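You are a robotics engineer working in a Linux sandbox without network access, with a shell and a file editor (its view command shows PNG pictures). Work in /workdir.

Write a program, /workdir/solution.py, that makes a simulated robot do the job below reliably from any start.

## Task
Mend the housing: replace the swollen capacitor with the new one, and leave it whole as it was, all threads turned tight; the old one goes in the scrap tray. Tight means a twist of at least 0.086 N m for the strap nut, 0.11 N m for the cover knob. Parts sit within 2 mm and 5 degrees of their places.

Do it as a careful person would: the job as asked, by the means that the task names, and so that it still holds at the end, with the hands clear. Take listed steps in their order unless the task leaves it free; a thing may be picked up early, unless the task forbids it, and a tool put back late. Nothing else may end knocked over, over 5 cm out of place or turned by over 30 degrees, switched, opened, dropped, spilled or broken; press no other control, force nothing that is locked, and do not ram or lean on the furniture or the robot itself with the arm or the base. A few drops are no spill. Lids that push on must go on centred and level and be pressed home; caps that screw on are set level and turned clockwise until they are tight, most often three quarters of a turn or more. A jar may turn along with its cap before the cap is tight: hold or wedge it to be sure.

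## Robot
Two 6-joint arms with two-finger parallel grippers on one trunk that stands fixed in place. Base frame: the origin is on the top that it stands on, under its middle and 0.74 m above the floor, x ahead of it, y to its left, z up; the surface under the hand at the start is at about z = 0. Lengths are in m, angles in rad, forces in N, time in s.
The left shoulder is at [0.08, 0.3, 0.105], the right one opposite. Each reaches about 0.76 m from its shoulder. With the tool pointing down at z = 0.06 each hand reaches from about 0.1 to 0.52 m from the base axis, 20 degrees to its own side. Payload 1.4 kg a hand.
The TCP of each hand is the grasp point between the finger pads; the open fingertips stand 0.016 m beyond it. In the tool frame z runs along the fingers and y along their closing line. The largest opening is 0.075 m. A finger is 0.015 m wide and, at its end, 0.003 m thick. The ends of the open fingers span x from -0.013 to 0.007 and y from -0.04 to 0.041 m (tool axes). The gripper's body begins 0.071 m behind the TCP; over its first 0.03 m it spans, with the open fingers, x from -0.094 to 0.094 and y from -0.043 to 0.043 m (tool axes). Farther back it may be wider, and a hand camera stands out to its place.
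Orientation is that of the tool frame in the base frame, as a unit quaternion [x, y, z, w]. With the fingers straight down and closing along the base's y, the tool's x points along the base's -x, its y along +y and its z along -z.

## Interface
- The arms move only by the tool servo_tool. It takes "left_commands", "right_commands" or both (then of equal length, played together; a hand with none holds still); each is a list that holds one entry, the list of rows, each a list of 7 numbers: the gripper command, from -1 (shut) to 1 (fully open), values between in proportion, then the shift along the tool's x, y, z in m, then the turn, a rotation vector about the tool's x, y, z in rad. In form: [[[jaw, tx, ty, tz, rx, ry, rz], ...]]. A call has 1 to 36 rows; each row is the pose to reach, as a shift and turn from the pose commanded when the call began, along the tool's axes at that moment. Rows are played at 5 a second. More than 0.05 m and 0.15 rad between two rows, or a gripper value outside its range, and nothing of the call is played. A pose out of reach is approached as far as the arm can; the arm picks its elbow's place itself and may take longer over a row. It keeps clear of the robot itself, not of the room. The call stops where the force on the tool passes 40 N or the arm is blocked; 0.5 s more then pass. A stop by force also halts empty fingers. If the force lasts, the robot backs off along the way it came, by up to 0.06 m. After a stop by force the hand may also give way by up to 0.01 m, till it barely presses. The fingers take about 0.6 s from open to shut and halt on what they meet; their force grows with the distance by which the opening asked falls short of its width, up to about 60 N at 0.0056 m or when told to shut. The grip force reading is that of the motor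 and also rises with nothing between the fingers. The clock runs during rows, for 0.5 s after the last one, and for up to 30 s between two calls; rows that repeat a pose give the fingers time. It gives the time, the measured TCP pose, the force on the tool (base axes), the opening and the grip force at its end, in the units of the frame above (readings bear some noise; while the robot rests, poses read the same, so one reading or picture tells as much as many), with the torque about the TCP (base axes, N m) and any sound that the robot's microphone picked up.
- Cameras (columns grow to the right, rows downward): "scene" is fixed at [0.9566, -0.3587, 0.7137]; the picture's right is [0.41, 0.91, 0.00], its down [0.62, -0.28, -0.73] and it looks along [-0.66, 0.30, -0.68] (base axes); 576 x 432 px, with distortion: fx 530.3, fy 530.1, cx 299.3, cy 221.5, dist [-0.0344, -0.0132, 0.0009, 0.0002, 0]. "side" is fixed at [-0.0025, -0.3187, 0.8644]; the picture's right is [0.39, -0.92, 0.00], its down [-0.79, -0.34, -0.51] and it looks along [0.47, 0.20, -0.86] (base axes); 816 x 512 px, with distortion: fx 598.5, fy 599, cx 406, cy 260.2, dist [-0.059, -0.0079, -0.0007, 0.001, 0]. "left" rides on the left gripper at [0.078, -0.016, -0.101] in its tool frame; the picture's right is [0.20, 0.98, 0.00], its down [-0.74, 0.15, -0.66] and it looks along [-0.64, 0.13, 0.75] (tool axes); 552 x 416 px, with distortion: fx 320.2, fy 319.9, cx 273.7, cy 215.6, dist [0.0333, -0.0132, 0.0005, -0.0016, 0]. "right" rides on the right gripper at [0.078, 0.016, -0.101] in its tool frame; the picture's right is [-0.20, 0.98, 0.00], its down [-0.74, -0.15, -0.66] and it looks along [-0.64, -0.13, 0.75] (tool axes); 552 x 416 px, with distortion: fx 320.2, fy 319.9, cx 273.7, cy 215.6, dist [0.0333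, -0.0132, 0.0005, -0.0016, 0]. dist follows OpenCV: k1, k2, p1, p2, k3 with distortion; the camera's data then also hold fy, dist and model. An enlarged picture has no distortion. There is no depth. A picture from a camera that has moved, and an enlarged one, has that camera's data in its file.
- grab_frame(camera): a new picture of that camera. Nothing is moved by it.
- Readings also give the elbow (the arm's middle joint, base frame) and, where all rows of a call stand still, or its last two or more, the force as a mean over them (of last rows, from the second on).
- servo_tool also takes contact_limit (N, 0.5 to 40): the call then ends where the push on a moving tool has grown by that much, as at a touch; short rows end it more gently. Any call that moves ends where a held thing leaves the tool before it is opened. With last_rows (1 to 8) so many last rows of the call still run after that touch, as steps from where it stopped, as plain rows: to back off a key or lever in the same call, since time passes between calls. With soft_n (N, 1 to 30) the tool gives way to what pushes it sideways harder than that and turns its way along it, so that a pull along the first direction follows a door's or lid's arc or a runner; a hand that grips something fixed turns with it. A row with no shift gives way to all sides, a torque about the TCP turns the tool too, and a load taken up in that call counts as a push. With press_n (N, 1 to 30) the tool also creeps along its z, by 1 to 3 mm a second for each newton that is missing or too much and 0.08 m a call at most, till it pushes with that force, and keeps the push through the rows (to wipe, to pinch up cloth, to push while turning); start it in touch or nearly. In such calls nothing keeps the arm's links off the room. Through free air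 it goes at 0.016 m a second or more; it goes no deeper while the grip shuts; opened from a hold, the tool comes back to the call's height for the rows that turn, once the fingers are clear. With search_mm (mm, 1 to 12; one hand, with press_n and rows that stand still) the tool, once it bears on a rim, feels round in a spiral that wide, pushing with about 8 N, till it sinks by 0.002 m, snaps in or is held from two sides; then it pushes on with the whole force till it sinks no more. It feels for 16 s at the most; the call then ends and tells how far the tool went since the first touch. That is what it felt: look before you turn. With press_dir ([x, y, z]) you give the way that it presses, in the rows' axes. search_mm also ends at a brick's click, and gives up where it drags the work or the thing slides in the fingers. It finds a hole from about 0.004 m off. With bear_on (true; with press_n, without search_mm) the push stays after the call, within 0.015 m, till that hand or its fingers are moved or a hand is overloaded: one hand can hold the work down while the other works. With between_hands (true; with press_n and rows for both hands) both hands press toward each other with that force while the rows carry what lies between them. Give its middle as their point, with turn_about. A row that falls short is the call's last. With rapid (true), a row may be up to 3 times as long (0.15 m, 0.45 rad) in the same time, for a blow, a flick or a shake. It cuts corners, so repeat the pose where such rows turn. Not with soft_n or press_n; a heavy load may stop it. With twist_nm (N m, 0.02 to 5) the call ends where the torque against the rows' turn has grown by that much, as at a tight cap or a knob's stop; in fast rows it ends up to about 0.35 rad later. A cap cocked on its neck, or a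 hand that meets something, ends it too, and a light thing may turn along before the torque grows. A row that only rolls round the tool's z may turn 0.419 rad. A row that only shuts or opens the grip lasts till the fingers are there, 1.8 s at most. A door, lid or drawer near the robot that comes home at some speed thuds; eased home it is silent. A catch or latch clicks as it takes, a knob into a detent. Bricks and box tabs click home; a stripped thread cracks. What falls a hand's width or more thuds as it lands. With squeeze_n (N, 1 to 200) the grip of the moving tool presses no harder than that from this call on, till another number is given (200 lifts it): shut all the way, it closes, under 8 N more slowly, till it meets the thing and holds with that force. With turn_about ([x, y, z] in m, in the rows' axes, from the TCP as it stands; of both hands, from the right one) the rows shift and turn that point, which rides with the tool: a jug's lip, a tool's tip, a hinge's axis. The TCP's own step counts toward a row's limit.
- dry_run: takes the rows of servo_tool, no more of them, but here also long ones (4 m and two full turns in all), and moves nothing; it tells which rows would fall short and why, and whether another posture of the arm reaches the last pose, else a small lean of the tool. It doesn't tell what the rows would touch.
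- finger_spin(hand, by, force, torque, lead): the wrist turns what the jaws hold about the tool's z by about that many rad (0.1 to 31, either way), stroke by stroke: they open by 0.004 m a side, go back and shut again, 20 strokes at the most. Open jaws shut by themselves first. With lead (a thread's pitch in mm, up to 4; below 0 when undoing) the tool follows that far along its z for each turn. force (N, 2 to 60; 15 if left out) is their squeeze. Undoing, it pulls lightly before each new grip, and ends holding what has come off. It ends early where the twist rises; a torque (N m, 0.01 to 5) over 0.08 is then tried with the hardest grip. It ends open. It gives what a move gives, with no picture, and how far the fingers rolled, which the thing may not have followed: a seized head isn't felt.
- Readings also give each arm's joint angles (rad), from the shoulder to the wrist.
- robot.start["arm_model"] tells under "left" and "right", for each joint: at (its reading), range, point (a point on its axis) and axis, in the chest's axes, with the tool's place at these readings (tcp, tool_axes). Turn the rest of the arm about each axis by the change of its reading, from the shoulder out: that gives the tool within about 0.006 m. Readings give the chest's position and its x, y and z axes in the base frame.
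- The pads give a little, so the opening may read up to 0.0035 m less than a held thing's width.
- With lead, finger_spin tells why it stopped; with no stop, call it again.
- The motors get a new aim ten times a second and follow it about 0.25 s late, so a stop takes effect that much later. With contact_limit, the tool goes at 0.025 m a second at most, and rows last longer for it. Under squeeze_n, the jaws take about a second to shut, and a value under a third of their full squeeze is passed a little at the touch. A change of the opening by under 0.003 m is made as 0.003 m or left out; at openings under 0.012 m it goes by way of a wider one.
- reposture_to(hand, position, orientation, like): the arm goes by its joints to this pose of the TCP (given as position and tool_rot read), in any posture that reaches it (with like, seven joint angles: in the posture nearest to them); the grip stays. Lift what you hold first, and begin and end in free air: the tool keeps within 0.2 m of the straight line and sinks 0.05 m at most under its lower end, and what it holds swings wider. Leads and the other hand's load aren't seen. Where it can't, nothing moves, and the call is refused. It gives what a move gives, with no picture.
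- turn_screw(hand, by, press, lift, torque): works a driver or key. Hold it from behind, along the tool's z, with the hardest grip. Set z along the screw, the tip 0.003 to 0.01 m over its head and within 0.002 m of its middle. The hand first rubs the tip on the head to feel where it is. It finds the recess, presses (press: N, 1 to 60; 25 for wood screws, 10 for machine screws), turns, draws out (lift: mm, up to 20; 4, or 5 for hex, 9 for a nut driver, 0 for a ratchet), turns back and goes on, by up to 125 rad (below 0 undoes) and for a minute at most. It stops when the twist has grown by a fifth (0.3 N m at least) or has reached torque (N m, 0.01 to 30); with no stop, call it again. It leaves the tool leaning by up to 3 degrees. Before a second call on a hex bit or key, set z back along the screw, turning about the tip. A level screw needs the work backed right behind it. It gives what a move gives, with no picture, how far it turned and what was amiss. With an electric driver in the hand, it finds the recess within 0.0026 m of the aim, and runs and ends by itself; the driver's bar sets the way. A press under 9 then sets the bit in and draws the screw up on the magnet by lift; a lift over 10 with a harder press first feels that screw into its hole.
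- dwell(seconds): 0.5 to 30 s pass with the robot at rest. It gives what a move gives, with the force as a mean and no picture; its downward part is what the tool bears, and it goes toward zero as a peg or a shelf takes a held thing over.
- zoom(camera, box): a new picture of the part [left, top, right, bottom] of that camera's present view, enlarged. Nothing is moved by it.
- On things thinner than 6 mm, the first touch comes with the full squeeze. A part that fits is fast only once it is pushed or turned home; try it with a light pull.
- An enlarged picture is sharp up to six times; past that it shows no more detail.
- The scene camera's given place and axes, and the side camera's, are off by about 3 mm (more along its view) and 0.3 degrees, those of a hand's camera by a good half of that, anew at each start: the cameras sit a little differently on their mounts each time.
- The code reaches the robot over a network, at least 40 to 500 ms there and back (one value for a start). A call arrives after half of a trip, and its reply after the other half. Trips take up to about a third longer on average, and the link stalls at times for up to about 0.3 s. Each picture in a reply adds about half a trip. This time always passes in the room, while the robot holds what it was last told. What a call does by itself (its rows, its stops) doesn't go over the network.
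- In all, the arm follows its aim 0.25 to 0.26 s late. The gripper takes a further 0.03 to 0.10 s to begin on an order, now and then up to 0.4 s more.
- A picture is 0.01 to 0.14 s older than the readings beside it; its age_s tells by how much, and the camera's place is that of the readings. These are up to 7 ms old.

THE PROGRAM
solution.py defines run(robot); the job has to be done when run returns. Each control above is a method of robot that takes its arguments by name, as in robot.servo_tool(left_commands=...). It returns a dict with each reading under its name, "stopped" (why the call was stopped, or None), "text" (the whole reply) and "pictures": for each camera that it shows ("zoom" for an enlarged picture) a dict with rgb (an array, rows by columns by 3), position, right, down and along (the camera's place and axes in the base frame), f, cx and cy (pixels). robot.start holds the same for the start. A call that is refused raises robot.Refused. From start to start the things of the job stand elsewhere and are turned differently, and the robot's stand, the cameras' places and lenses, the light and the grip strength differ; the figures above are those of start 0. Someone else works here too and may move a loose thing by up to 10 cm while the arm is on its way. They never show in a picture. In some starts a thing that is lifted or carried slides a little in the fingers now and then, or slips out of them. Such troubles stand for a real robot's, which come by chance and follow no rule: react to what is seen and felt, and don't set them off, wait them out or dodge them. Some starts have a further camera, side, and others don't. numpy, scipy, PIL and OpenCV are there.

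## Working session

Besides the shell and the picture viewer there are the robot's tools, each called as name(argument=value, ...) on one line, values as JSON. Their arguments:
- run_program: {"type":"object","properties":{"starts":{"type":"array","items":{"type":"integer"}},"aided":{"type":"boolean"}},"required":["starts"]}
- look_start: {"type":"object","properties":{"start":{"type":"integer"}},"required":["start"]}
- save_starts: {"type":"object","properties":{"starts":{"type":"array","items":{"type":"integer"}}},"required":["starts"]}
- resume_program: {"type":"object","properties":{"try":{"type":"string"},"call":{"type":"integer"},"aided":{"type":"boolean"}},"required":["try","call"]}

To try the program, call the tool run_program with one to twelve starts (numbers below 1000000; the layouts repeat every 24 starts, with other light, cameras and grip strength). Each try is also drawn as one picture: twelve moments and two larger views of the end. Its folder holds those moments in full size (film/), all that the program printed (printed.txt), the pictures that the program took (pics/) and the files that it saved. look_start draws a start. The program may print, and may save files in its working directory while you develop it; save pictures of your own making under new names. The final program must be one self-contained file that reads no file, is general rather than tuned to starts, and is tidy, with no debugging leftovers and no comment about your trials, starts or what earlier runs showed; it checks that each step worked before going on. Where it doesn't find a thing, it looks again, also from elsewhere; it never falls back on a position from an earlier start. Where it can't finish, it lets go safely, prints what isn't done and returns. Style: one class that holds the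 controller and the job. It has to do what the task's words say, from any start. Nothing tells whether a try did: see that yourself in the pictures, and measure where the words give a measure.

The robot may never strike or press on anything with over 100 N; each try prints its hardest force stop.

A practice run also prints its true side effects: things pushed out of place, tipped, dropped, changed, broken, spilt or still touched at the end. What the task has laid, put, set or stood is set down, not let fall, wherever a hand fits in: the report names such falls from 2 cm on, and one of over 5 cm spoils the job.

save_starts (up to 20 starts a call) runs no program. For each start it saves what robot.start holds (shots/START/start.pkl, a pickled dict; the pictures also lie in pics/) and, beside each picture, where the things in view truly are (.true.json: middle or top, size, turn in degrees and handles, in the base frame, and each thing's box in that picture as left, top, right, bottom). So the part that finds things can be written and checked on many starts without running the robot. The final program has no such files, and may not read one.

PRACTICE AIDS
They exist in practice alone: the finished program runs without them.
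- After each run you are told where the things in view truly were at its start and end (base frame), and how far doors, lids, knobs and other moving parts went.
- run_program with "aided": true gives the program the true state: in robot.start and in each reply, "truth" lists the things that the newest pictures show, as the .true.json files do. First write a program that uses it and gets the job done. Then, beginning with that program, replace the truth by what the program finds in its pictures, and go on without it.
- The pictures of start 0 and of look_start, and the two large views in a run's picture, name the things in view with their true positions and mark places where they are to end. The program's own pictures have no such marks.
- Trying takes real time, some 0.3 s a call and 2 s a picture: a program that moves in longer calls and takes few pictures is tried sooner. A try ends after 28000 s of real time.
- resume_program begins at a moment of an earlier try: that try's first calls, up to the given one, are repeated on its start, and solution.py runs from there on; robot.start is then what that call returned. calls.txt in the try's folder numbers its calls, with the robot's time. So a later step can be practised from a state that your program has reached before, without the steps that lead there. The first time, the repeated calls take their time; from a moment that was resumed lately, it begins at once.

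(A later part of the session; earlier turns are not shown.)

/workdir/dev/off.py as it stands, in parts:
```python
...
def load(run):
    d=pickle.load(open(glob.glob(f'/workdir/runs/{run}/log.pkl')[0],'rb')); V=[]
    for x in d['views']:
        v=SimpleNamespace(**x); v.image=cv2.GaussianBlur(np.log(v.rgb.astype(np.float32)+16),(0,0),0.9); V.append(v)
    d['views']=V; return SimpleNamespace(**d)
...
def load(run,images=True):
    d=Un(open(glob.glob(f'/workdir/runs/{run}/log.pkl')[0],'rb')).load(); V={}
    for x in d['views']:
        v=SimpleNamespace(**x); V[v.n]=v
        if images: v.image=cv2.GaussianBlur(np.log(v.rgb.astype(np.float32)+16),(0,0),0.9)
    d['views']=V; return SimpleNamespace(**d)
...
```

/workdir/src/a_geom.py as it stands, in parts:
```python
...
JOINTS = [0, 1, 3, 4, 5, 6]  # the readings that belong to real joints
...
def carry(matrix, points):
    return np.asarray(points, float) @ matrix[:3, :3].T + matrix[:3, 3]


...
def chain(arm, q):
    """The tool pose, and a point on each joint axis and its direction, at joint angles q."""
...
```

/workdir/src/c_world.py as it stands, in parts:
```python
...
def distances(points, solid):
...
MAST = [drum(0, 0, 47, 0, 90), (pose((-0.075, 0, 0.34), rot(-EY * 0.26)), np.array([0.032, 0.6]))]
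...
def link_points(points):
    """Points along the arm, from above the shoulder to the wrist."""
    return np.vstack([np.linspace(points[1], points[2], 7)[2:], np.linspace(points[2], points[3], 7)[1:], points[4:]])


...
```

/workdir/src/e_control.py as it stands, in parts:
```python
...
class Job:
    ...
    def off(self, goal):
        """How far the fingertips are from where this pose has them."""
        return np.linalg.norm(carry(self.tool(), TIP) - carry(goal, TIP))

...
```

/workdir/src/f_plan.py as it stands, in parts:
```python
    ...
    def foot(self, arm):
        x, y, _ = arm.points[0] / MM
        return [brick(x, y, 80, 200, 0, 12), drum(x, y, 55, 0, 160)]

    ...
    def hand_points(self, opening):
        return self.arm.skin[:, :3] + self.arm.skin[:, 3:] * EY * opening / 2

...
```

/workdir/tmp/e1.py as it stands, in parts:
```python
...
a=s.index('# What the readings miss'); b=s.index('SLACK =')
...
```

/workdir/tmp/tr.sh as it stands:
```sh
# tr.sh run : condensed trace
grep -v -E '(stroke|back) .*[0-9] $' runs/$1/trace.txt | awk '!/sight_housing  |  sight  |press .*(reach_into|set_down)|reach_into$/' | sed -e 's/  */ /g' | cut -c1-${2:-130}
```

View /workdir/tmp/a.png

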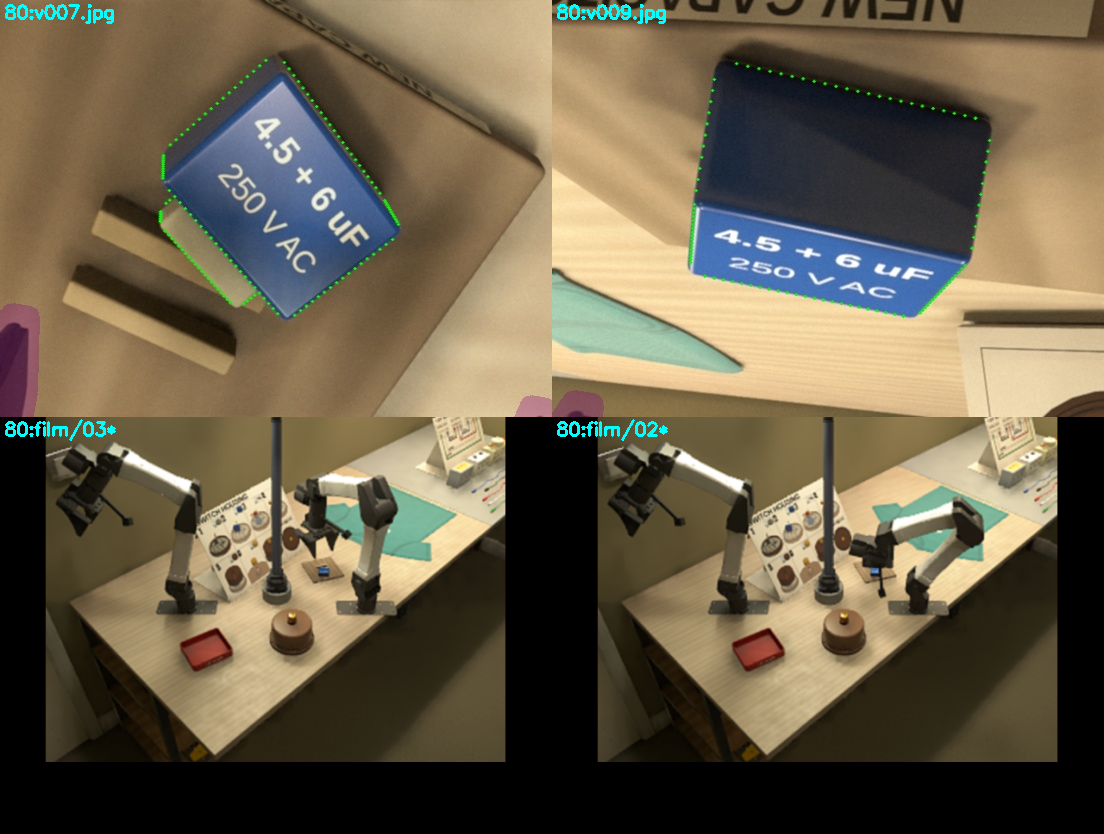

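```bash
cd /workdir; cat dev/off.py | head -40; cat > tmp/t.py <<'E'
import sys; sys.path.insert(0,'dev')
from off import *
V,C,S=load('033_start80')
for c in C:
    if 19<=c['n']<=29: print(c['n'],c['rd']['text'][:600].replace('\n',' | '),'\n')
E
python3 tmp/t.py | cut -c1-700; grep -n MAST src/*.py
```

```text
"""offline helpers: exec(open('dev/off.py').read())"""
import sys,pickle,glob,json,time
exec(''.join(open(f).read() for f in sorted(glob.glob('/workdir/src/[a-d]_*.py'))))
np.set_printoptions(precision=2, suppress=True, linewidth=170)
def toolof(rd,h): return pose(rd[h+'_position'],Rotation.from_quat(rd[h+'_tool_rot']).as_matrix())
def blindfingers(v,M,gap,grow=0.002):
    for s in finger_solids(gap):
        P=carry(M,s); L=carry(inverse(v.pose),P)
        paint(v,v.blind,P,grow*v.focal[0]/0.13)
def draw(v,shape=None,place=None,s=2,col=(0,255,0),im=None,blind=True):
    if im is None:
        im=v.rgb.copy()
        if blind: im[v.blind>0]=(im[v.blind>0]*0.7+[40,0,40]).astype(np.uint8)
        im=cv2.resize(im,None,fx=s,fy=s,interpolation=cv2.INTER_CUBIC)
    if shape is not None:
        for u in trace(v,shape,place)[1]: cv2.circle(im,tuple(np.round(((u+.5)*s-.5)*16).astype(int)),14,col,-1,cv2.LINE_AA,4)
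    return im
def mont(ims,n,f='/workdir/tmp/a.png',scale=1):
    h=max(i.shape[0] for i in ims); w=max(i.shape[1] for i in ims)
    M=np.zeros((h*((len(ims)+n-1)//n),w*n,3),np.uint8)
    for k,i in enumerate(ims): M[k//n*h:k//n*h+i.shape[0],k%n*w:k%n*w+i.shape[1]]=i
    if scale!=1: M=cv2.resize(M,None,fx=scale,fy=scale,interpolation=cv2.INTER_AREA)
    cv2.imwrite(f,M[...,::-1])
def tune(items,shape,PD,keys,spread,its=4,reach=.0008,sd=1.0):
    """items: list of [view,place]; refines PD and the places"""
    P0=dict(PD)
    for it in range(its):
        n=len(keys); A=np.eye(n)/sd**2; b=np.array([P0[k]-PD[k] for k in keys])/sd**2; back=[]; allg=[]
        for v,pl in items:
            rates,gaps,cl,gr=measure_edges(v,shape,pl,reach); X0=trace(v,shape,pl)[0]; D=[]
            H=np.zeros((n+6,n+6)); r=np.zeros(n+6)
            for k in keys:
                PD[k]+=1e-5; X1=trace(v,shape,pl)[0]; PD[k]-=1e-5
                if len(X1)!=len(X0) or len(gaps)==0: break
                D.append(((X1-X0)*rates[:,:3]).sum(1)/1e-5)
            else:
                no=np.hypot(.4*gr,.0001); Jm=np.c_[np.array(D).T,rates]; w=cl/(1+(gaps/no/2)**2)**2/no**2/4
                H=Jm.T@(Jm*w[:,None]); r=Jm.T@(gaps*w); allg.append(gaps[cl>.5])
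            H[n:,n:]+=np.diag(1/np.square(spread)); Hi=np.linalg.inv(H[n:,n:]); K=H[:n,n:]@Hi
            A+=H[:n,:n]-K@H[n:,:n]; b+=r[:n]-K@r[n:]; back.append((Hi,H[n:,:n],r[n:]))
src/c_world.py:65:MAST = [drum(0, 0, 47, 0, 90), (pose((-0.075, 0, 0.34), rot(-EY * 0.26)), np.array([0.032, 0.6]))]
src/f_plan.py:29:        mast = [(place, size + 0.015) for place, size in MAST]
src/g_find.py:29:        robot = MAST + [(place, 0.7 * size) for arm in self.arms.values() for place, size in self.links(arm)]Traceback (most recent call last):
  File "/workdir/tmp/t.py", line 3, in <module>
    V,C,S=load('033_start80')
    ^^^^^
TypeError: cannot unpack non-iterable types.SimpleNamespace object
```

```bash
cd /workdir; sed -n 40,70p dev/off.py; cat > tmp/t.py <<'E'
exec(open('dev/off.py').read())
R=load('033_start80')
for c in R.calls:
    if 19<=c['n']<=29: print(c['n'],c['rd']['left_joint angles'],[l for l in c['rd']['text'].split('\n') if ':' not in l[:22] or len(l)>90],'\n')
E
python3 tmp/t.py | cut -c1-900; cat src/c_world.py | sed -n 55,111p
```

```text
            A+=H[:n,:n]-K@H[n:,:n]; b+=r[:n]-K@r[n:]; back.append((Hi,H[n:,:n],r[n:]))
        d=np.linalg.solve(A,b)
        for k,x in zip(keys,d): PD[k]+=x
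        for item,(Hi,B,r) in zip(items,back): item[1]=nudged(item[1],Hi@(r-B@d))
        print('median gap %.3f'%(np.median(np.abs(np.concatenate(allg)))*1000),{k:round(float(PD[k]),2) for k in keys})
    print('sd',dict(zip(keys,np.sqrt(np.diag(np.linalg.inv(A))).round(2).tolist())))
def load(run):
    d=pickle.load(open(glob.glob(f'/workdir/runs/{run}/log.pkl')[0],'rb')); V=[]
    for x in d['views']:
        v=SimpleNamespace(**x); v.image=cv2.GaussianBlur(np.log(v.rgb.astype(np.float32)+16),(0,0),0.9); V.append(v)
    d['views']=V; return SimpleNamespace(**d)
def label(im,t):
    im=np.ascontiguousarray(im).copy(); cv2.putText(im,str(t),(4,18),0,0.6,(0,255,255),2); return im
def truths(k):
    T={}
    for f in glob.glob(f'/workdir/shots/{k}/pics/*.true.json'):
        for t in json.load(open(f))['things']: T[t['name']]=t
    return T
KINDS={k:globals()[k] for k in 'HOUSING TRAY BOARD LEAFLET COVER KNOB NUT STRAP CAPACITOR SWOLLEN'.split()}
class Un(pickle.Unpickler):
    def persistent_load(s,k): return KINDS[k]
def load(run,images=True):
    d=Un(open(glob.glob(f'/workdir/runs/{run}/log.pkl')[0],'rb')).load(); V={}
    for x in d['views']:
        v=SimpleNamespace(**x); V[v.n]=v
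        if images: v.image=cv2.GaussianBlur(np.log(v.rgb.astype(np.float32)+16),(0,0),0.9)
    d['views']=V; return SimpleNamespace(**d)
def load(run,images=True):
    f=open(glob.glob(f'/workdir/runs/{run}/log.pkl')[0],'rb'); d=SimpleNamespace(views={},calls=[],sights=[])
    while True:
        try: k,x=Un(f).load()
20 [2.484, 0.002, 0.0, 1.885, 1.218, 1.576, 0.023] ["left joints allow a turn about the tool's z of: [2.094, -2.094]"] 

21 [1.829, -0.571, 0.0, 2.58, 0.808, 0.62, -1.183] ["left hand out of reach, approached as far as the arm can: row 18 (row 18: the arm would meet the robot's body; short by 0.004 m and 0.0 rad)", "left joints allow a turn about the tool's z of: [0.873, 0.0]"] 

24 [1.831, -0.571, 0.0, 2.581, 0.808, 0.62, -1.183] [] 

27 [1.831, -0.571, 0.0, 2.581, 0.808, 0.62, -1.183] [] 

29 [1.831, -0.571, 0.0, 2.581, 0.808, 0.62, -1.183] [] 

def grounded(points, solids):
    """Points of the table, raised onto those solids over them that are low enough to lie on."""
    heights = np.zeros(len(points))
    for solid in solids:
        top = solid[0][2, 3] + solid[1][-1] / 2
        if top < 0.016:
            heights = np.maximum(heights, top * (distances(points + (top - MM) * EZ, solid) < 0))
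    return points + heights[:, None] * EZ


MAST = [drum(0, 0, 47, 0, 90), (pose((-0.075, 0, 0.34), rot(-EY * 0.26)), np.array([0.032, 0.6]))]
LINK = 0.05  # radius of the arm's links
FINGER = [(15.9, -6, 2.5), (-15.5, -32, 8), (-38, -55, 17), (-49, -96, 22), (-66, -96, 22)]  # z, back edge and thickness in mm


def finger_solids(gap):
    """Convex pieces that cover the fingers and the slide behind them, in the tool frame."""
    pieces = [corners((-0.096, -0.06, -0.09), (-0.003, 0.06, -0.066))]
    for side in (1, -1):
        slabs = [np.array([[x * MM, side * (gap / 2 + depth * MM), z * MM] for x in (7, back) for depth in (0, thick)])
                 for z, back, thick in FINGER]
        pieces += [np.vstack(pair) for pair in zip(slabs, slabs[1:])]
    return pieces


def hand_skin(mount):
    """Points on the hand in the tool frame, each with the way in which it moves as the fingers open."""
    depths, backs, thicknesses = np.array(FINGER[::-1]).T
    levels = np.r_[np.arange(15.9, -22, -3), np.arange(-26, -64, -6)]
    finger = np.vstack([skin(brick((7 + back) / 2, thick / 2, 7 - back, thick, z, z), (3.5 if z > -22 else 8) * MM)
                        for z, back, thick in zip(levels, np.interp(levels, depths, backs), np.interp(levels, depths, thicknesses))])
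    finger = np.unique(finger, axis=0)
    stalk = np.linspace((0, 0, -0.1), mount[:3, 3] - 0.012 * mount[:3, 2], 8)
    body = np.vstack([skin(brick(-44, 0, 104, 86, -90, -62), 14 * MM), skin(drum(-44, 0, 32, -150, -90), 20 * MM),
                      skin((mount @ pose((0, 0, -0.012)), np.full(3, 0.026)), 10 * MM), stalk + 0.008 * EZ])
    return np.vstack([np.c_[finger, np.ones(len(finger))], np.c_[finger * (1, -1, 1), -np.ones(len(finger))],
                      np.c_[body, np.zeros(len(body))]])


def link_points(points):
    """Points along the arm, from above the shoulder to the wrist."""
    return np.vstack([np.linspace(points[1], points[2], 7)[2:], np.linspace(points[2], points[3], 7)[1:], points[4:]])


def finger_outline(gap):
    def shape(eye):
        parts = []
        for side in (1, -1):
            def at(x, depth, z):
                return np.array([x * MM, side * (gap / 2 + depth * MM), z * MM])
            parts.append(edge(at(6, 3.3, 11), at(6, 7.7, -13), side * EY, 1))
            parts.append(edge(at(5, 0.3, 15.9), at(5, 1.7, 15.9), EZ, 1, 0.4 * MM))
            if side * eye[1] < gap / 2 - 6 * MM:
                parts.append(edge(at(-7.9, 0, 12), at(-27.1, 0.5, -10), -side * EY, 1))
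                parts.append(edge(at(4, 0, 14.6), at(-2.5, 0, 14.6), -side * EY, 1))
        return np.vstack(parts)
    return shape
```

```bash
cd /workdir; cat > tmp/t.py <<'E'
exec(open('dev/off.py').read())
R=load('033_start80',False)
for c in R.calls:
    if c['n'] in(21,24,): print(c['n'],c['rd']['text'],np.round(c['rows'][-1],4),c['rd'].keys(),'\n')
E
python3 tmp/t.py | cut -c1-400; sed -n 19,30p runs/033_start80/calls.txt | cut -c1-250; python3 - <<'E'
import pickle
s=pickle.load(open('/workdir/shots/0/start.pkl','rb')); print(s['arm_model']['left']['range'])
E
```

```text
21 t: 42.1
left_position: [-0.0925, 0.1603, 0.0789]
left_tool_rot: [0.88, -0.017, -0.474, -0.008]
left_wrist_force: [-0.6, -0.3, 2.3]
left_wrist_torque: [0.07, -0.09, 0.03]
left_finger_gap: 0.053
left_grip_force: 0.1
left_joint angles: [1.829, -0.571, 0.0, 2.58, 0.808, 0.62, -1.183]
left_elbow: [0.0909, 0.4179, 0.3269]
left hand out of reach, approached as far as the arm can: row 18 (row 18: the arm would meet the robot's body; short by 0.004 m and 0.0 rad)
right_position: [0.0525, -0.5527, 0.3229]
right_tool_rot: [0.675, 0.65, -0.252, 0.243]
right_wrist_force: [0.4, 0.6, 0.0]
right_wrist_torque: [-0.02, 0.03, -0.01]
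right_finger_gap: 0.0751
right_grip_force: 0.1
right_joint angles: [-1.599, -0.283, 0.0, 1.328, 1.381, 1.576, 0.007]
right_elbow: [0.0611, -0.2469, 0.3588]
left joints allow a turn about the tool's z of: [0.873, 0.0]
chest position: [0.0, -0.0001, 0.105]
chest axes: [[1.0, 0.0, 0.0], [0.0, 1.0, 0.0], [0.0, 0.0, 1.0]] [ 0.43  0.04  0.02  0.04  0.37 -0.9   0.65] dict_keys(['stopped', 'text', 't', 'left_position', 'left_tool_rot', 'left_wrist_force', 'left_wrist_torque', 'left_finger_gap', 'left_grip_force', 'left_joint angles', 'left_elbow', 'left hand out of reach, approached as far as the arm can', 'right_position', 'right_tool_rot', 'right_wrist_

24 t: 44.1
left_position: [-0.0926, 0.1607, 0.0785]
left_tool_rot: [0.88, -0.017, -0.474, -0.008]
left_wrist_force: [0.0, 0.1, 0.8]
left_mean force: [-0.21, 0.11, 0.74]
left_wrist_torque: [0.01, -0.03, 0.02]
left_finger_gap: 0.053
left_grip_force: 0.0
left_joint angles: [1.831, -0.571, 0.0, 2.581, 0.808, 0.62, -1.183]
left_elbow: [0.0909, 0.4179, 0.3269]
right_position: [0.0525, -0.5527, 0.3229]
right_tool_rot: [0.675, 0.65, -0.252, 0.243]
right_wrist_force: [0.6, -0.7, -0.1]
right_mean force: [0.6, -0.43, 0.18]
right_wrist_torque: [0.0, 0.03, -0.03]
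right_finger_gap: 0.0751
right_grip_force: 0.0
right_joint angles: [-1.599, -0.283, 0.0, 1.328, 1.381, 1.576, 0.007]
right_elbow: [0.0611, -0.2469, 0.3588]
chest position: [0.0, -0.0001, 0.105]
chest axes: [[1.0, 0.0, 0.0], [0.0, 1.0, 0.0], [0.0, 0.0, 1.0]] [ 0.43  0.02  0.    0.02 -0.01 -0.   -0.01] dict_keys(['stopped', 'text', 't', 'left_position', 'left_tool_rot', 'left_wrist_force', 'left_mean force', 'left_wrist_torque', 'left_finger_gap', 'left_grip_force', 'left_joint angles', 'left_elbow', 'right_position', 'right_tool_rot', 'right_wrist_force', 'right_mean force', 'right_wrist_

19 35.5 s zoom
20 37.4 s servo_tool
21 42.1 s servo_tool
22 42.1 s zoom
23 43.0 s servo_tool
24 44.1 s dwell
25 44.1 s zoom
26 45.1 s servo_tool
27 46.1 s dwell
28 46.9 s servo_tool
29 47.9 s dwell
30 48.7 s servo_tool
[[-2.58309, 3.01942], [-1.53589, 2.05949], [0.0, 0.0], [0.03491, 3.05433], [-1.53589, 1.53589], [0.03491, 3.10669], [-2.05949, 2.05949]]
```

```bash
cd /workdir; cat > tmp/t.py <<'E'
import sys
exec(''.join(open(f).read() for f in sorted(__import__('glob').glob('/workdir/src/[a-z]_*.py'))))
import pickle
np.set_printoptions(precision=0, suppress=True, linewidth=170)
st=pickle.load(open('shots/8/start.pkl','rb'))
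j=Job(SimpleNamespace(start=st)); j.arm=a=j.arms['left']
q=np.array([1.831, -0.571, 0.0, 2.581, 0.808, 0.62, -1.183])[JOINTS]
T,P,A=chain(a,q); print(T[:3,3]*1e3); print(P*1e3); print('cam',(T@a.mount)[:3,3]*1e3)
H=carry(T,j.hand_points(0.053))
for n,s in zip(['foot','drum','mastb','mast'],j.foot(a)+MAST):
    d=distances(H,s); k=d.argmin(); print(n,d.min()*1e3,H[k]*1e3,j.hand_points(.053)[k]*1e3, 'links',distances(link_points(P),s).min()*1e3)
E
python3 tmp/t.py; grep -h -c "robot's body" runs/*/trace.txt | tr '\n' ' '; cat tmp/f.sh; wc -l dev/*.py
```

```text
[-93. 161.  79.]
[[ 60. 300.  64.]
 [ 55. 281. 105.]
 [ 92. 419. 327.]
 [ 28. 180. 277.]
 [ 12. 121. 220.]
 [ -8. 158. 188.]]
cam [ 35. 171.  70.]
foot 45.56673508478946 [ 57. 189.  56.] [ 101.  -33. -111.] links 167.2436266239862
drum 56.539832017154836 [ 57. 189.  56.] [ 101.  -33. -111.] links 19.24362662398618
mastb 72.37093589457128 [-39. 111. 108.] [  7.  48. -62.] links 148.24046765835323
mast 81.33719790682063 [-39. 111. 108.] [  7.  48. -62.] links 100.17854693089222
0 0 0 0 0 0 0 0 0 0 0 0 0 0 0 0 0 4 1 0 export OMP_NUM_THREADS=1; cd /workdir; a=(); b=(); i=0
for k in "$@"; do if ((i%2)); then b+=($k); else a+=($k); fi; ((i++)); done
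(timeout 560 python3 dev/fake.py "${a[@]}" | uniq | cut -c1-700 > tmp/fa.txt & timeout 560 python3 dev/fake.py "${b[@]}" | uniq | cut -c1-700 > tmp/fb.txt; wait); cat tmp/fa.txt tmp/fb.txt
   80 dev/base.py
   19 dev/edge.py
   23 dev/exp1.py
   20 dev/exp10.py
   17 dev/exp11.py
   13 dev/exp12.py
   29 dev/exp13.py
   25 dev/exp14.py
   18 dev/exp15.py
   11 dev/exp16.py
   22 dev/exp2.py
    8 dev/exp3.py
   20 dev/exp4.py
   10 dev/exp5.py
   41 dev/exp6.py
   26 dev/exp6b.py
   40 dev/exp7.py
   26 dev/exp8.py
   11 dev/exp9.py
  109 dev/fake.py
  103 dev/mix.py
   78 dev/off.py
   25 dev/vis.py
  774 total
```

```bash
cd /workdir; bash tmp/tr.sh 033_start73 150 | awk '/STEP 9/{p=1} p' | grep -v -E 'range lean|gap [0-9]' | head -150
```

```text
283 602 == STEP 9 put the old capacitor in the tray real 420
291 613 grasp old capacitor lean 6 r 361
294 617 call None heard: pop F [ 0.9 -1.2 -2.1]
297 626 sight_flat tray d[5.1 2.4 0. ] r[ 0. 0. -1.7] sup 0.75 n150 v43 err[ 2. -2. 0.]
297 626 spot tray d[5.1 2.4 0. ] r[ 0. 0. -1.7] err[ 2. -2. 0.]
300 633 sight_held old capacitor d[ 2. -0.1 -0.1] r[-0.1 -1.5 -0.3] sup 1.00 n74 v44
304 639 press 4 -> -0.6 off [ 3.2 -2.1] F [ 1.6 -1.4 2.2] <genexpr>
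304 639 release old capacitor table [621.6 109.4 5.9] tilt 28
310 647 == STEP 10 fit the new capacitor real 451
320 661 grasp new capacitor lean 6 r 250
325 668 sight_held new capacitor d[ 1.4 0.3 -0.2] r[-0.1 -1.2 0. ] sup 0.96 n73 v48
330 675 press 7 -> 2.8 off [0.7 0.3] F [ 2. -1.1 8.8] rests
331 678 press 22 -> 0.9 off [0.4 1.5] F [ 0.4 -0.5 13.9] rests
331 678 release new capacitor housing [ 0. -31.2 18. ] tilt 0
336 681 sight_seated h 4.7 tilt 6.8 new capacitor d[0.1 0.1 0. ] r[ 0. 0. -0.2] sup 0.99 n96 v50 err[ 1. 2. -4.] tilt 0/10
345 692 grasp new capacitor lean 6 r 361
350 701 sight_held new capacitor d[-0.1 0.7 -4.1] r[-0.6 5.4 0.8] sup 1.00 n58 v52
353 705 press 4 -> -1.7 off [-2.4 1.6] F [0.2 0.8 5.5] <genexpr>
354 707 press 9 -> -2.1 off [-2.1 1.3] F [-0.2 1.2 9. ] <genexpr>
354 707 release new capacitor table [262.8 161.4 -2.1] tilt 0
357 711 !! Mishap the new capacitor did not sit right @ put_on
367 722 grasp new capacitor lean 6 r 246
372 730 sight_held new capacitor d[-0.5 0.1 -0. ] r[-0. -0.4 -0. ] sup 1.00 n75 v56
377 737 press 7 -> 4.2 off [ 0.4 -0. ] F [ 1.7 -0.4 8.2] rests
378 740 press 22 -> 1.1 off [-0.2 0.5] F [ 0.7 0. 13. ] rests
378 740 release new capacitor housing [ 0. -31.2 18. ] tilt 0
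383 744 sight_seated h 4.7 tilt 6.7 new capacitor d[ 0.1 -0. 0. ] r[ 0. 0. -0.] sup 0.99 n98 v58 err[-0. 2. -4.] tilt 0/10
392 755 grasp new capacitor lean 6 r 361
397 763 sight_held new capacitor d[ 0.3 0.5 -4.1] r[-0.3 6.4 0.4] sup 1.00 n60 v60
400 767 press 4 -> -1.8 off [-1.7 1.1] F [0.2 0.1 4.9] <genexpr>
401 768 press 9 -> -2.0 off [-1.4 0.9] F [0.4 0.3 7.9] <genexpr>
401 768 release new capacitor table [263.5 160.8 -2. ] tilt 0
404 772 !! Mishap the new capacitor did not sit right @ put_on
414 783 grasp new capacitor lean 6 r 243
419 791 sight_held new capacitor d[-0.5 0.1 0.5] r[-0. -0.6 0. ] sup 1.00 n66 v64
424 798 press 7 -> 3.1 off [0.5 0.4] F [-0.1 -0.7 7.7] rests
425 800 call None heard: snap F [ 0.7 -1.7 14.2]
425 800 press 22 -> -1.5 off [0.6 1.1] F [ 0.7 -1.7 14.2] rests
425 800 release new capacitor housing [ 0. -31.2 18. ] tilt 0
430 804 sight_seated h 0.3 tilt 0.9 new capacitor d[0.1 0. 0. ] r[ 0. 0. -0.] sup 0.99 n97 v66 err[-0. -1. -0.] tilt 0/2
430 804 == STEP 11 fit the strap real 555
437 817 grasp strap lean 6 r 392
442 825 sight_held strap d[-0.6 -0. 0.6] r[-3.7 0.4 -2. ] sup 0.93 n124 v70
447 833 press 3 -> 9.0 off [0. 0.7] F [ 3.5 -1.3 9.4] rests
452 840 press 3 -> 11.5 off [0.3 0.1] F [ 2. -1. 10.1] rests
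458 847 press 3 -> 9.1 off [-0.4 0.8] F [ 1.4 -1.9 9.2] rests
461 848 sight_held strap d[-0.7 -0.2 -0.1] r[-0.2 -2.6 -0.5] sup 0.88 n124 v72
466 856 press 3 -> 11.9 off [0. 0.3] F [ 1.2 -1.6 9.2] rests
472 863 press 3 -> 11.6 off [-0.2 0.6] F [ 1.3 -1.7 8.8] rests
478 870 press 3 -> 11.6 off [ 1.1 -0.9] F [ 1.3 -1.8 7.5] rests
481 871 sight_held strap d[-0.1 -0. -0. ] r[-1.6 0.1 -0.7] sup 0.89 n124 v74
486 879 press 3 -> 12.0 off [1.2 0.4] F [ 0. -1. 9.] rests
492 886 press 3 -> 12.3 off [0.5 0.8] F [ 1.3 -0.9 7.7] rests
498 893 press 3 -> 7.5 off [-0.6 0.3] F [ 3.7 -3. 8.3] rests
501 895 sight_held strap d[-0.1 0.1 -0.5] r[ 2.9 -3.3 1.7] sup 0.93 n123 v76
506 902 press 3 -> 11.5 off [-0.7 1. ] F [ 0.3 -1.5 8.5] rests
512 910 press 3 -> 11.3 off [-1.3 0.2] F [-2. -0.6 7.5] rests
518 917 press 3 -> 11.1 off [0.6 1. ] F [ 0.4 -1. 9. ] rests
521 918 sight_held strap d[-0. 0.1 -0.3] r[-1.6 1.3 -0.6] sup 0.85 n122 v78
526 925 press 3 -> 12.3 off [0.4 1.9] F [ 0. -0.7 8.7] rests
532 933 press 3 -> 12.2 off [0.2 1.7] F [ 0.1 -0.9 8.7] rests
538 940 press 3 -> 12.3 off [0.4 1. ] F [ 1. -0.5 8.4] rests
541 941 sight_held strap d[-0.2 0.1 0.3] r[ 0.3 -1.6 0.5] sup 0.91 n123 v80
546 948 press 3 -> 12.0 off [-0.3 0.9] F [ 0.5 -1.8 9.2] rests
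547 949 !! Mishap the strap does not go onto its seat @ put_on>fit>seat
550 959 sight_held strap d[ 1.1 0.1 -1.5] r[2.6 1.6 1.9] sup 0.92 n123 v81
552 962 press 4 -> -1.7 off [0.1 0.1] F [0.1 0.4 1.7] <genexpr>
553 964 press 9 -> -2.6 off [ 0.2 -2.2] F [-0.6 0.1 3.1] <genexpr>
553 964 release strap table [192.4 -97.2 34.2] tilt 73
558 969 sight False strap d[0. 0. 0.] r[0. 0. 0.] sup 0.56 n159 v82 err[-10. 18. 29.] tilt 73/0
562 977 make_out strap d[ 4.4 -18.7 -35.1] r[70.6 19. 3.3] sup 0.98 n176 v84 err[-4. -7. -1.]
562 977 spot strap d[ 4.4 -18.7 -35.1] r[70.6 19. 3.3] err[-4. -7. -1.]
571 996 grasp strap lean 17 r 436
573 1000 !! Mishap there is no clear way for the arm @ put_on>fit>seat>travel
576 1007 sight_held strap d[-2.8 -0.2 15.7] r[ 0.2 40.2 -0.2] sup 0.96 n138 v87
579 1033 press 4 -> -5.9 off [-0.2 1.9] F [ 0.7 -0.5 0.3] <genexpr>
580 1034 press 9 -> -10.8 off [-0.2 2. ] F [ 0. -2. 0.1] <genexpr>
581 1035 press 14 -> -17.0 off [-0.3 0.5] F [0.6 0.6 0.6] <genexpr>
582 1036 !! Mishap the strap did not come to rest on the table @ put_on>fetch>stand_up>set_down
586 1066 sight_held strap d[0. 0.2 0.6] r[-0.1 2. 0.2] sup 0.95 n159 v88
588 1069 press 4 -> -6.6 off [-1.3 -2.5] F [-4. -1.6 0.7] <genexpr>
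589 1070 press 9 -> -11.4 off [-0. -1.7] F [ 0.1 -0.3 1. ] <genexpr>
590 1071 press 14 -> -16.7 off [-1. -2.1] F [ 3.2 1.1 -0.6] <genexpr>
591 1073 !! Mishap the strap did not come to rest on the table @ put_on>fetch>stand_up>set_down
594 1095 sight_held strap d[-0.4 0. 0.6] r[-0. 0. 0.] sup 0.95 n158 v89
596 1099 press 4 -> -4.7 off [-1.1 -1.3] F [1.8 0.9 2.5] <genexpr>
597 1100 press 9 -> -5.2 off [-1.2 -2.3] F [1.4 0.2 3.4] <genexpr>
597 1100 release strap table [489.1 205.6 2. ] tilt 91
610 1120 grasp strap lean 6 r 438
615 1126 sight_held strap d[ 1.3 0.2 -0.4] r[-0.1 0.7 0. ] sup 0.92 n131 v94
620 1134 press 3 -> 11.2 off [-1.2 0.8] F [ 0.8 -1.1 10.3] rests
626 1141 press 3 -> -0.8 off [-0.3 0.4] F [-2.3 0.5 1.5] rests
626 1141 release strap housing [ 0. -31.2 55.3] tilt 0
631 1144 sight_seated h 0.1 tilt 1.5 strap d[ 0. -0. 0.] r[0. 0. 0.] sup 0.95 n160 v96 err[ 0. -2. -1.] tilt 0/1
631 1144 == STEP 12 fit the nut 2 real 835
639 1158 grasp nut 2 lean 13 r 305
644 1167 sight_held nut 2 d[ 0.3 0.2 -0.4] r[ 0. 1.5 -0. ] sup 0.94 n49 v100
649 1174 press 3 -> -0.6 off [ 1.1 -0.5] F [ 1.6 -0.8 4.7] rests
650 1178 release nut 2 housing [ 31.2 -31.2 57.6] tilt 0
695 1294 sight_seated h 0.4 tilt 1.2 nut 2 d[-0.1 0.1 0. ] r[ 0. 0. -0.] sup 0.74 n97 v105 err[-0. -2. -0.]
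695 1294 == STEP 13 fit the nut 1 real 933
704 1309 grasp nut 1 lean 13 r 372
709 1317 sight_held nut 1 d[ 0.6 0.2 -0.3] r[ 0. 1.7 -0. ] sup 0.95 n50 v109
714 1324 press 3 -> 4.9 off [-0.8 1.7] F [1. 0.2 4.3] rests
720 1332 press 3 -> 0.1 off [-0.9 0.1] F [ 2.1 -0.5 2.6] rests
721 1336 release nut 1 housing [-31.2 -31.2 57.6] tilt 0
777 1464 sight_seated h 0.7 tilt 1.4 nut 1 d[ 0. -0. 0.] r[ 0. 0. -0.] sup 0.87 n97 v115 err[ 0. -3. -0.]
777 1464 == STEP 14 fit the cover real 1053
786 1477 grasp cover lean 17 r 235
790 1483 sight_held cover d[ 1.2 0.5 -0.1] r[-0.2 2. 0.1] sup 0.82 n136 v118
795 1491 press 0 -> -1.4 off [-0.1 0.2] F [ 1.9 -0.3 0.4] rests
796 1494 press 3 -> 4.9 off [0.3 0.1] F [ 0.7 -0.3 5.7] rests
802 1503 press 0 -> -1.6 off [-0.7 1. ] F [ 1.9 -0.5 0.9] rests
803 1506 press 3 -> 5.2 off [-1. 0.2] F [ 0.2 -0.5 6.8] rests
809 1515 press 0 -> -0.3 off [-0.7 0.7] F [ 3.6 -1.1 0. ] rests
810 1518 press 3 -> 5.4 off [-0.1 -0.9] F [-0.7 -1.3 6.9] rests
812 1521 sight_held cover d[ 0.1 -0.2 -0. ] r[ 0.1 -0.6 -0. ] sup 0.75 n135 v119
817 1528 press 0 -> 0.5 off [-0.3 0.4] F [-0.3 -0.4 -0.3] rests
818 1532 press 3 -> 5.3 off [ 0.8 -0.9] F [ 1.2 -0.7 5.3] rests
824 1541 press 0 -> -0.5 off [-0.4 -0. ] F [ 5. -2.6 0.6] rests
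825 1544 press 3 -> 5.1 off [1.6 0.3] F [-0.9 -1. 5.5] rests
831 1554 press 0 -> -0.4 off [ 0.7 -0.6] F [0.3 0.2 0.4] rests
832 1557 press 3 -> 5.1 off [0.3 0.9] F [ 1.1 -0.1 5.1] rests
834 1560 sight_held cover d[ 0.9 0.2 -0.2] r[-0.1 0.9 0. ] sup 0.81 n134 v120
839 1567 press 0 -> 0.2 off [-0.6 0.8] F [2.3 0.4 1.4] rests
840 1570 press 3 -> 5.0 off [-1.2 1.2] F [-1.3 0.9 4.6] rests
846 1580 press 0 -> -0.4 off [-0.3 0.8] F [ 2.9 -0.6 1. ] rests
847 1583 press 3 -> 5.1 off [-3.6 0.1] F [0.1 0.4 5.5] rests
853 1592 press 0 -> -0.5 off [ 0.6 -0.2] F [ 0.8 -0.4 -0.6] rests
854 1595 press 3 -> 5.3 off [-1.9 -1.3] F [0.5 0.3 4.6] rests
856 1598 sight_held cover d[-0.4 -0.1 -0.1] r[-0. -0.5 0. ] sup 0.77 n135 v121
861 1606 press 0 -> -1.0 off [ 0.3 -0.6] F [ 1.7 -2.1 -0.2] rests
862 1609 press 3 -> 5.1 off [-0.4 -1.9] F [ 1.7 -1.1 5.8] rests
868 1618 press 0 -> -1.3 off [ 0.3 -0.6] F [ 2.3 -1.7 0.3] rests
869 1621 press 3 -> 5.5 off [ 1.8 -1.9] F [1.7 0.2 4.2] rests
875 1630 press 0 -> -0.5 off [-0.3 -0.3] F [ 1.3 -0.5 -0.6] rests
876 1633 press 3 -> 5.2 off [ 2.3 -1.5] F [ 0.7 -0.4 6.2] rests
878 1636 sight_held cover d[ 0.7 0.1 -0.2] r[ 0.1 0.7 -0. ] sup 0.78 n134 v122
883 1643 press 0 -> -0.1 off [-0. 0.4] F [ 0.7 -0.8 -0.3] rests
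884 1646 press 3 -> 21.4 off [-1. 0.4] F [-1.8 0.1 12.1] rests
890 1655 press 0 -> 0.2 off [-0.1 0.2] F [ 3.9 -0.9 0.5] rests
891 1658 press 3 -> 4.7 off [1.3 2. ] F [ 0.4 -0.4 6.6] rests
897 1667 press 0 -> -1.6 off [-0.4 0.2] F [ 2.1 -1.2 0.6] rests
898 1670 press 3 -> 4.9 off [-0.8 2.2] F [ 1.9 -0.3 4.4] rests
900 1674 sight_held cover d[ 1.1 0.2 -0.6] r[-0.2 0.9 0.1] sup 0.77 n134 v123
905 1681 press 0 -> -2.3 off [-0.7 0.4] F [ 1.9 -0.5 0. ] rests
906 1684 press 3 -> 5.4 off [-2.2 1.8] F [0.7 1. 5.6] rests
907 1687 !! Mishap the cover does not go onto its seat @ put_on>fit>seat
909 1690 sight_held cover d[-0.2 -0. 0.1] r[ 0. -0.2 -0. ] sup 0.82 n133 v124
911 1693 press 4 -> -1.8 off [-0.1 -0.9] F [0.1 0.5 4.2] <genexpr>
```

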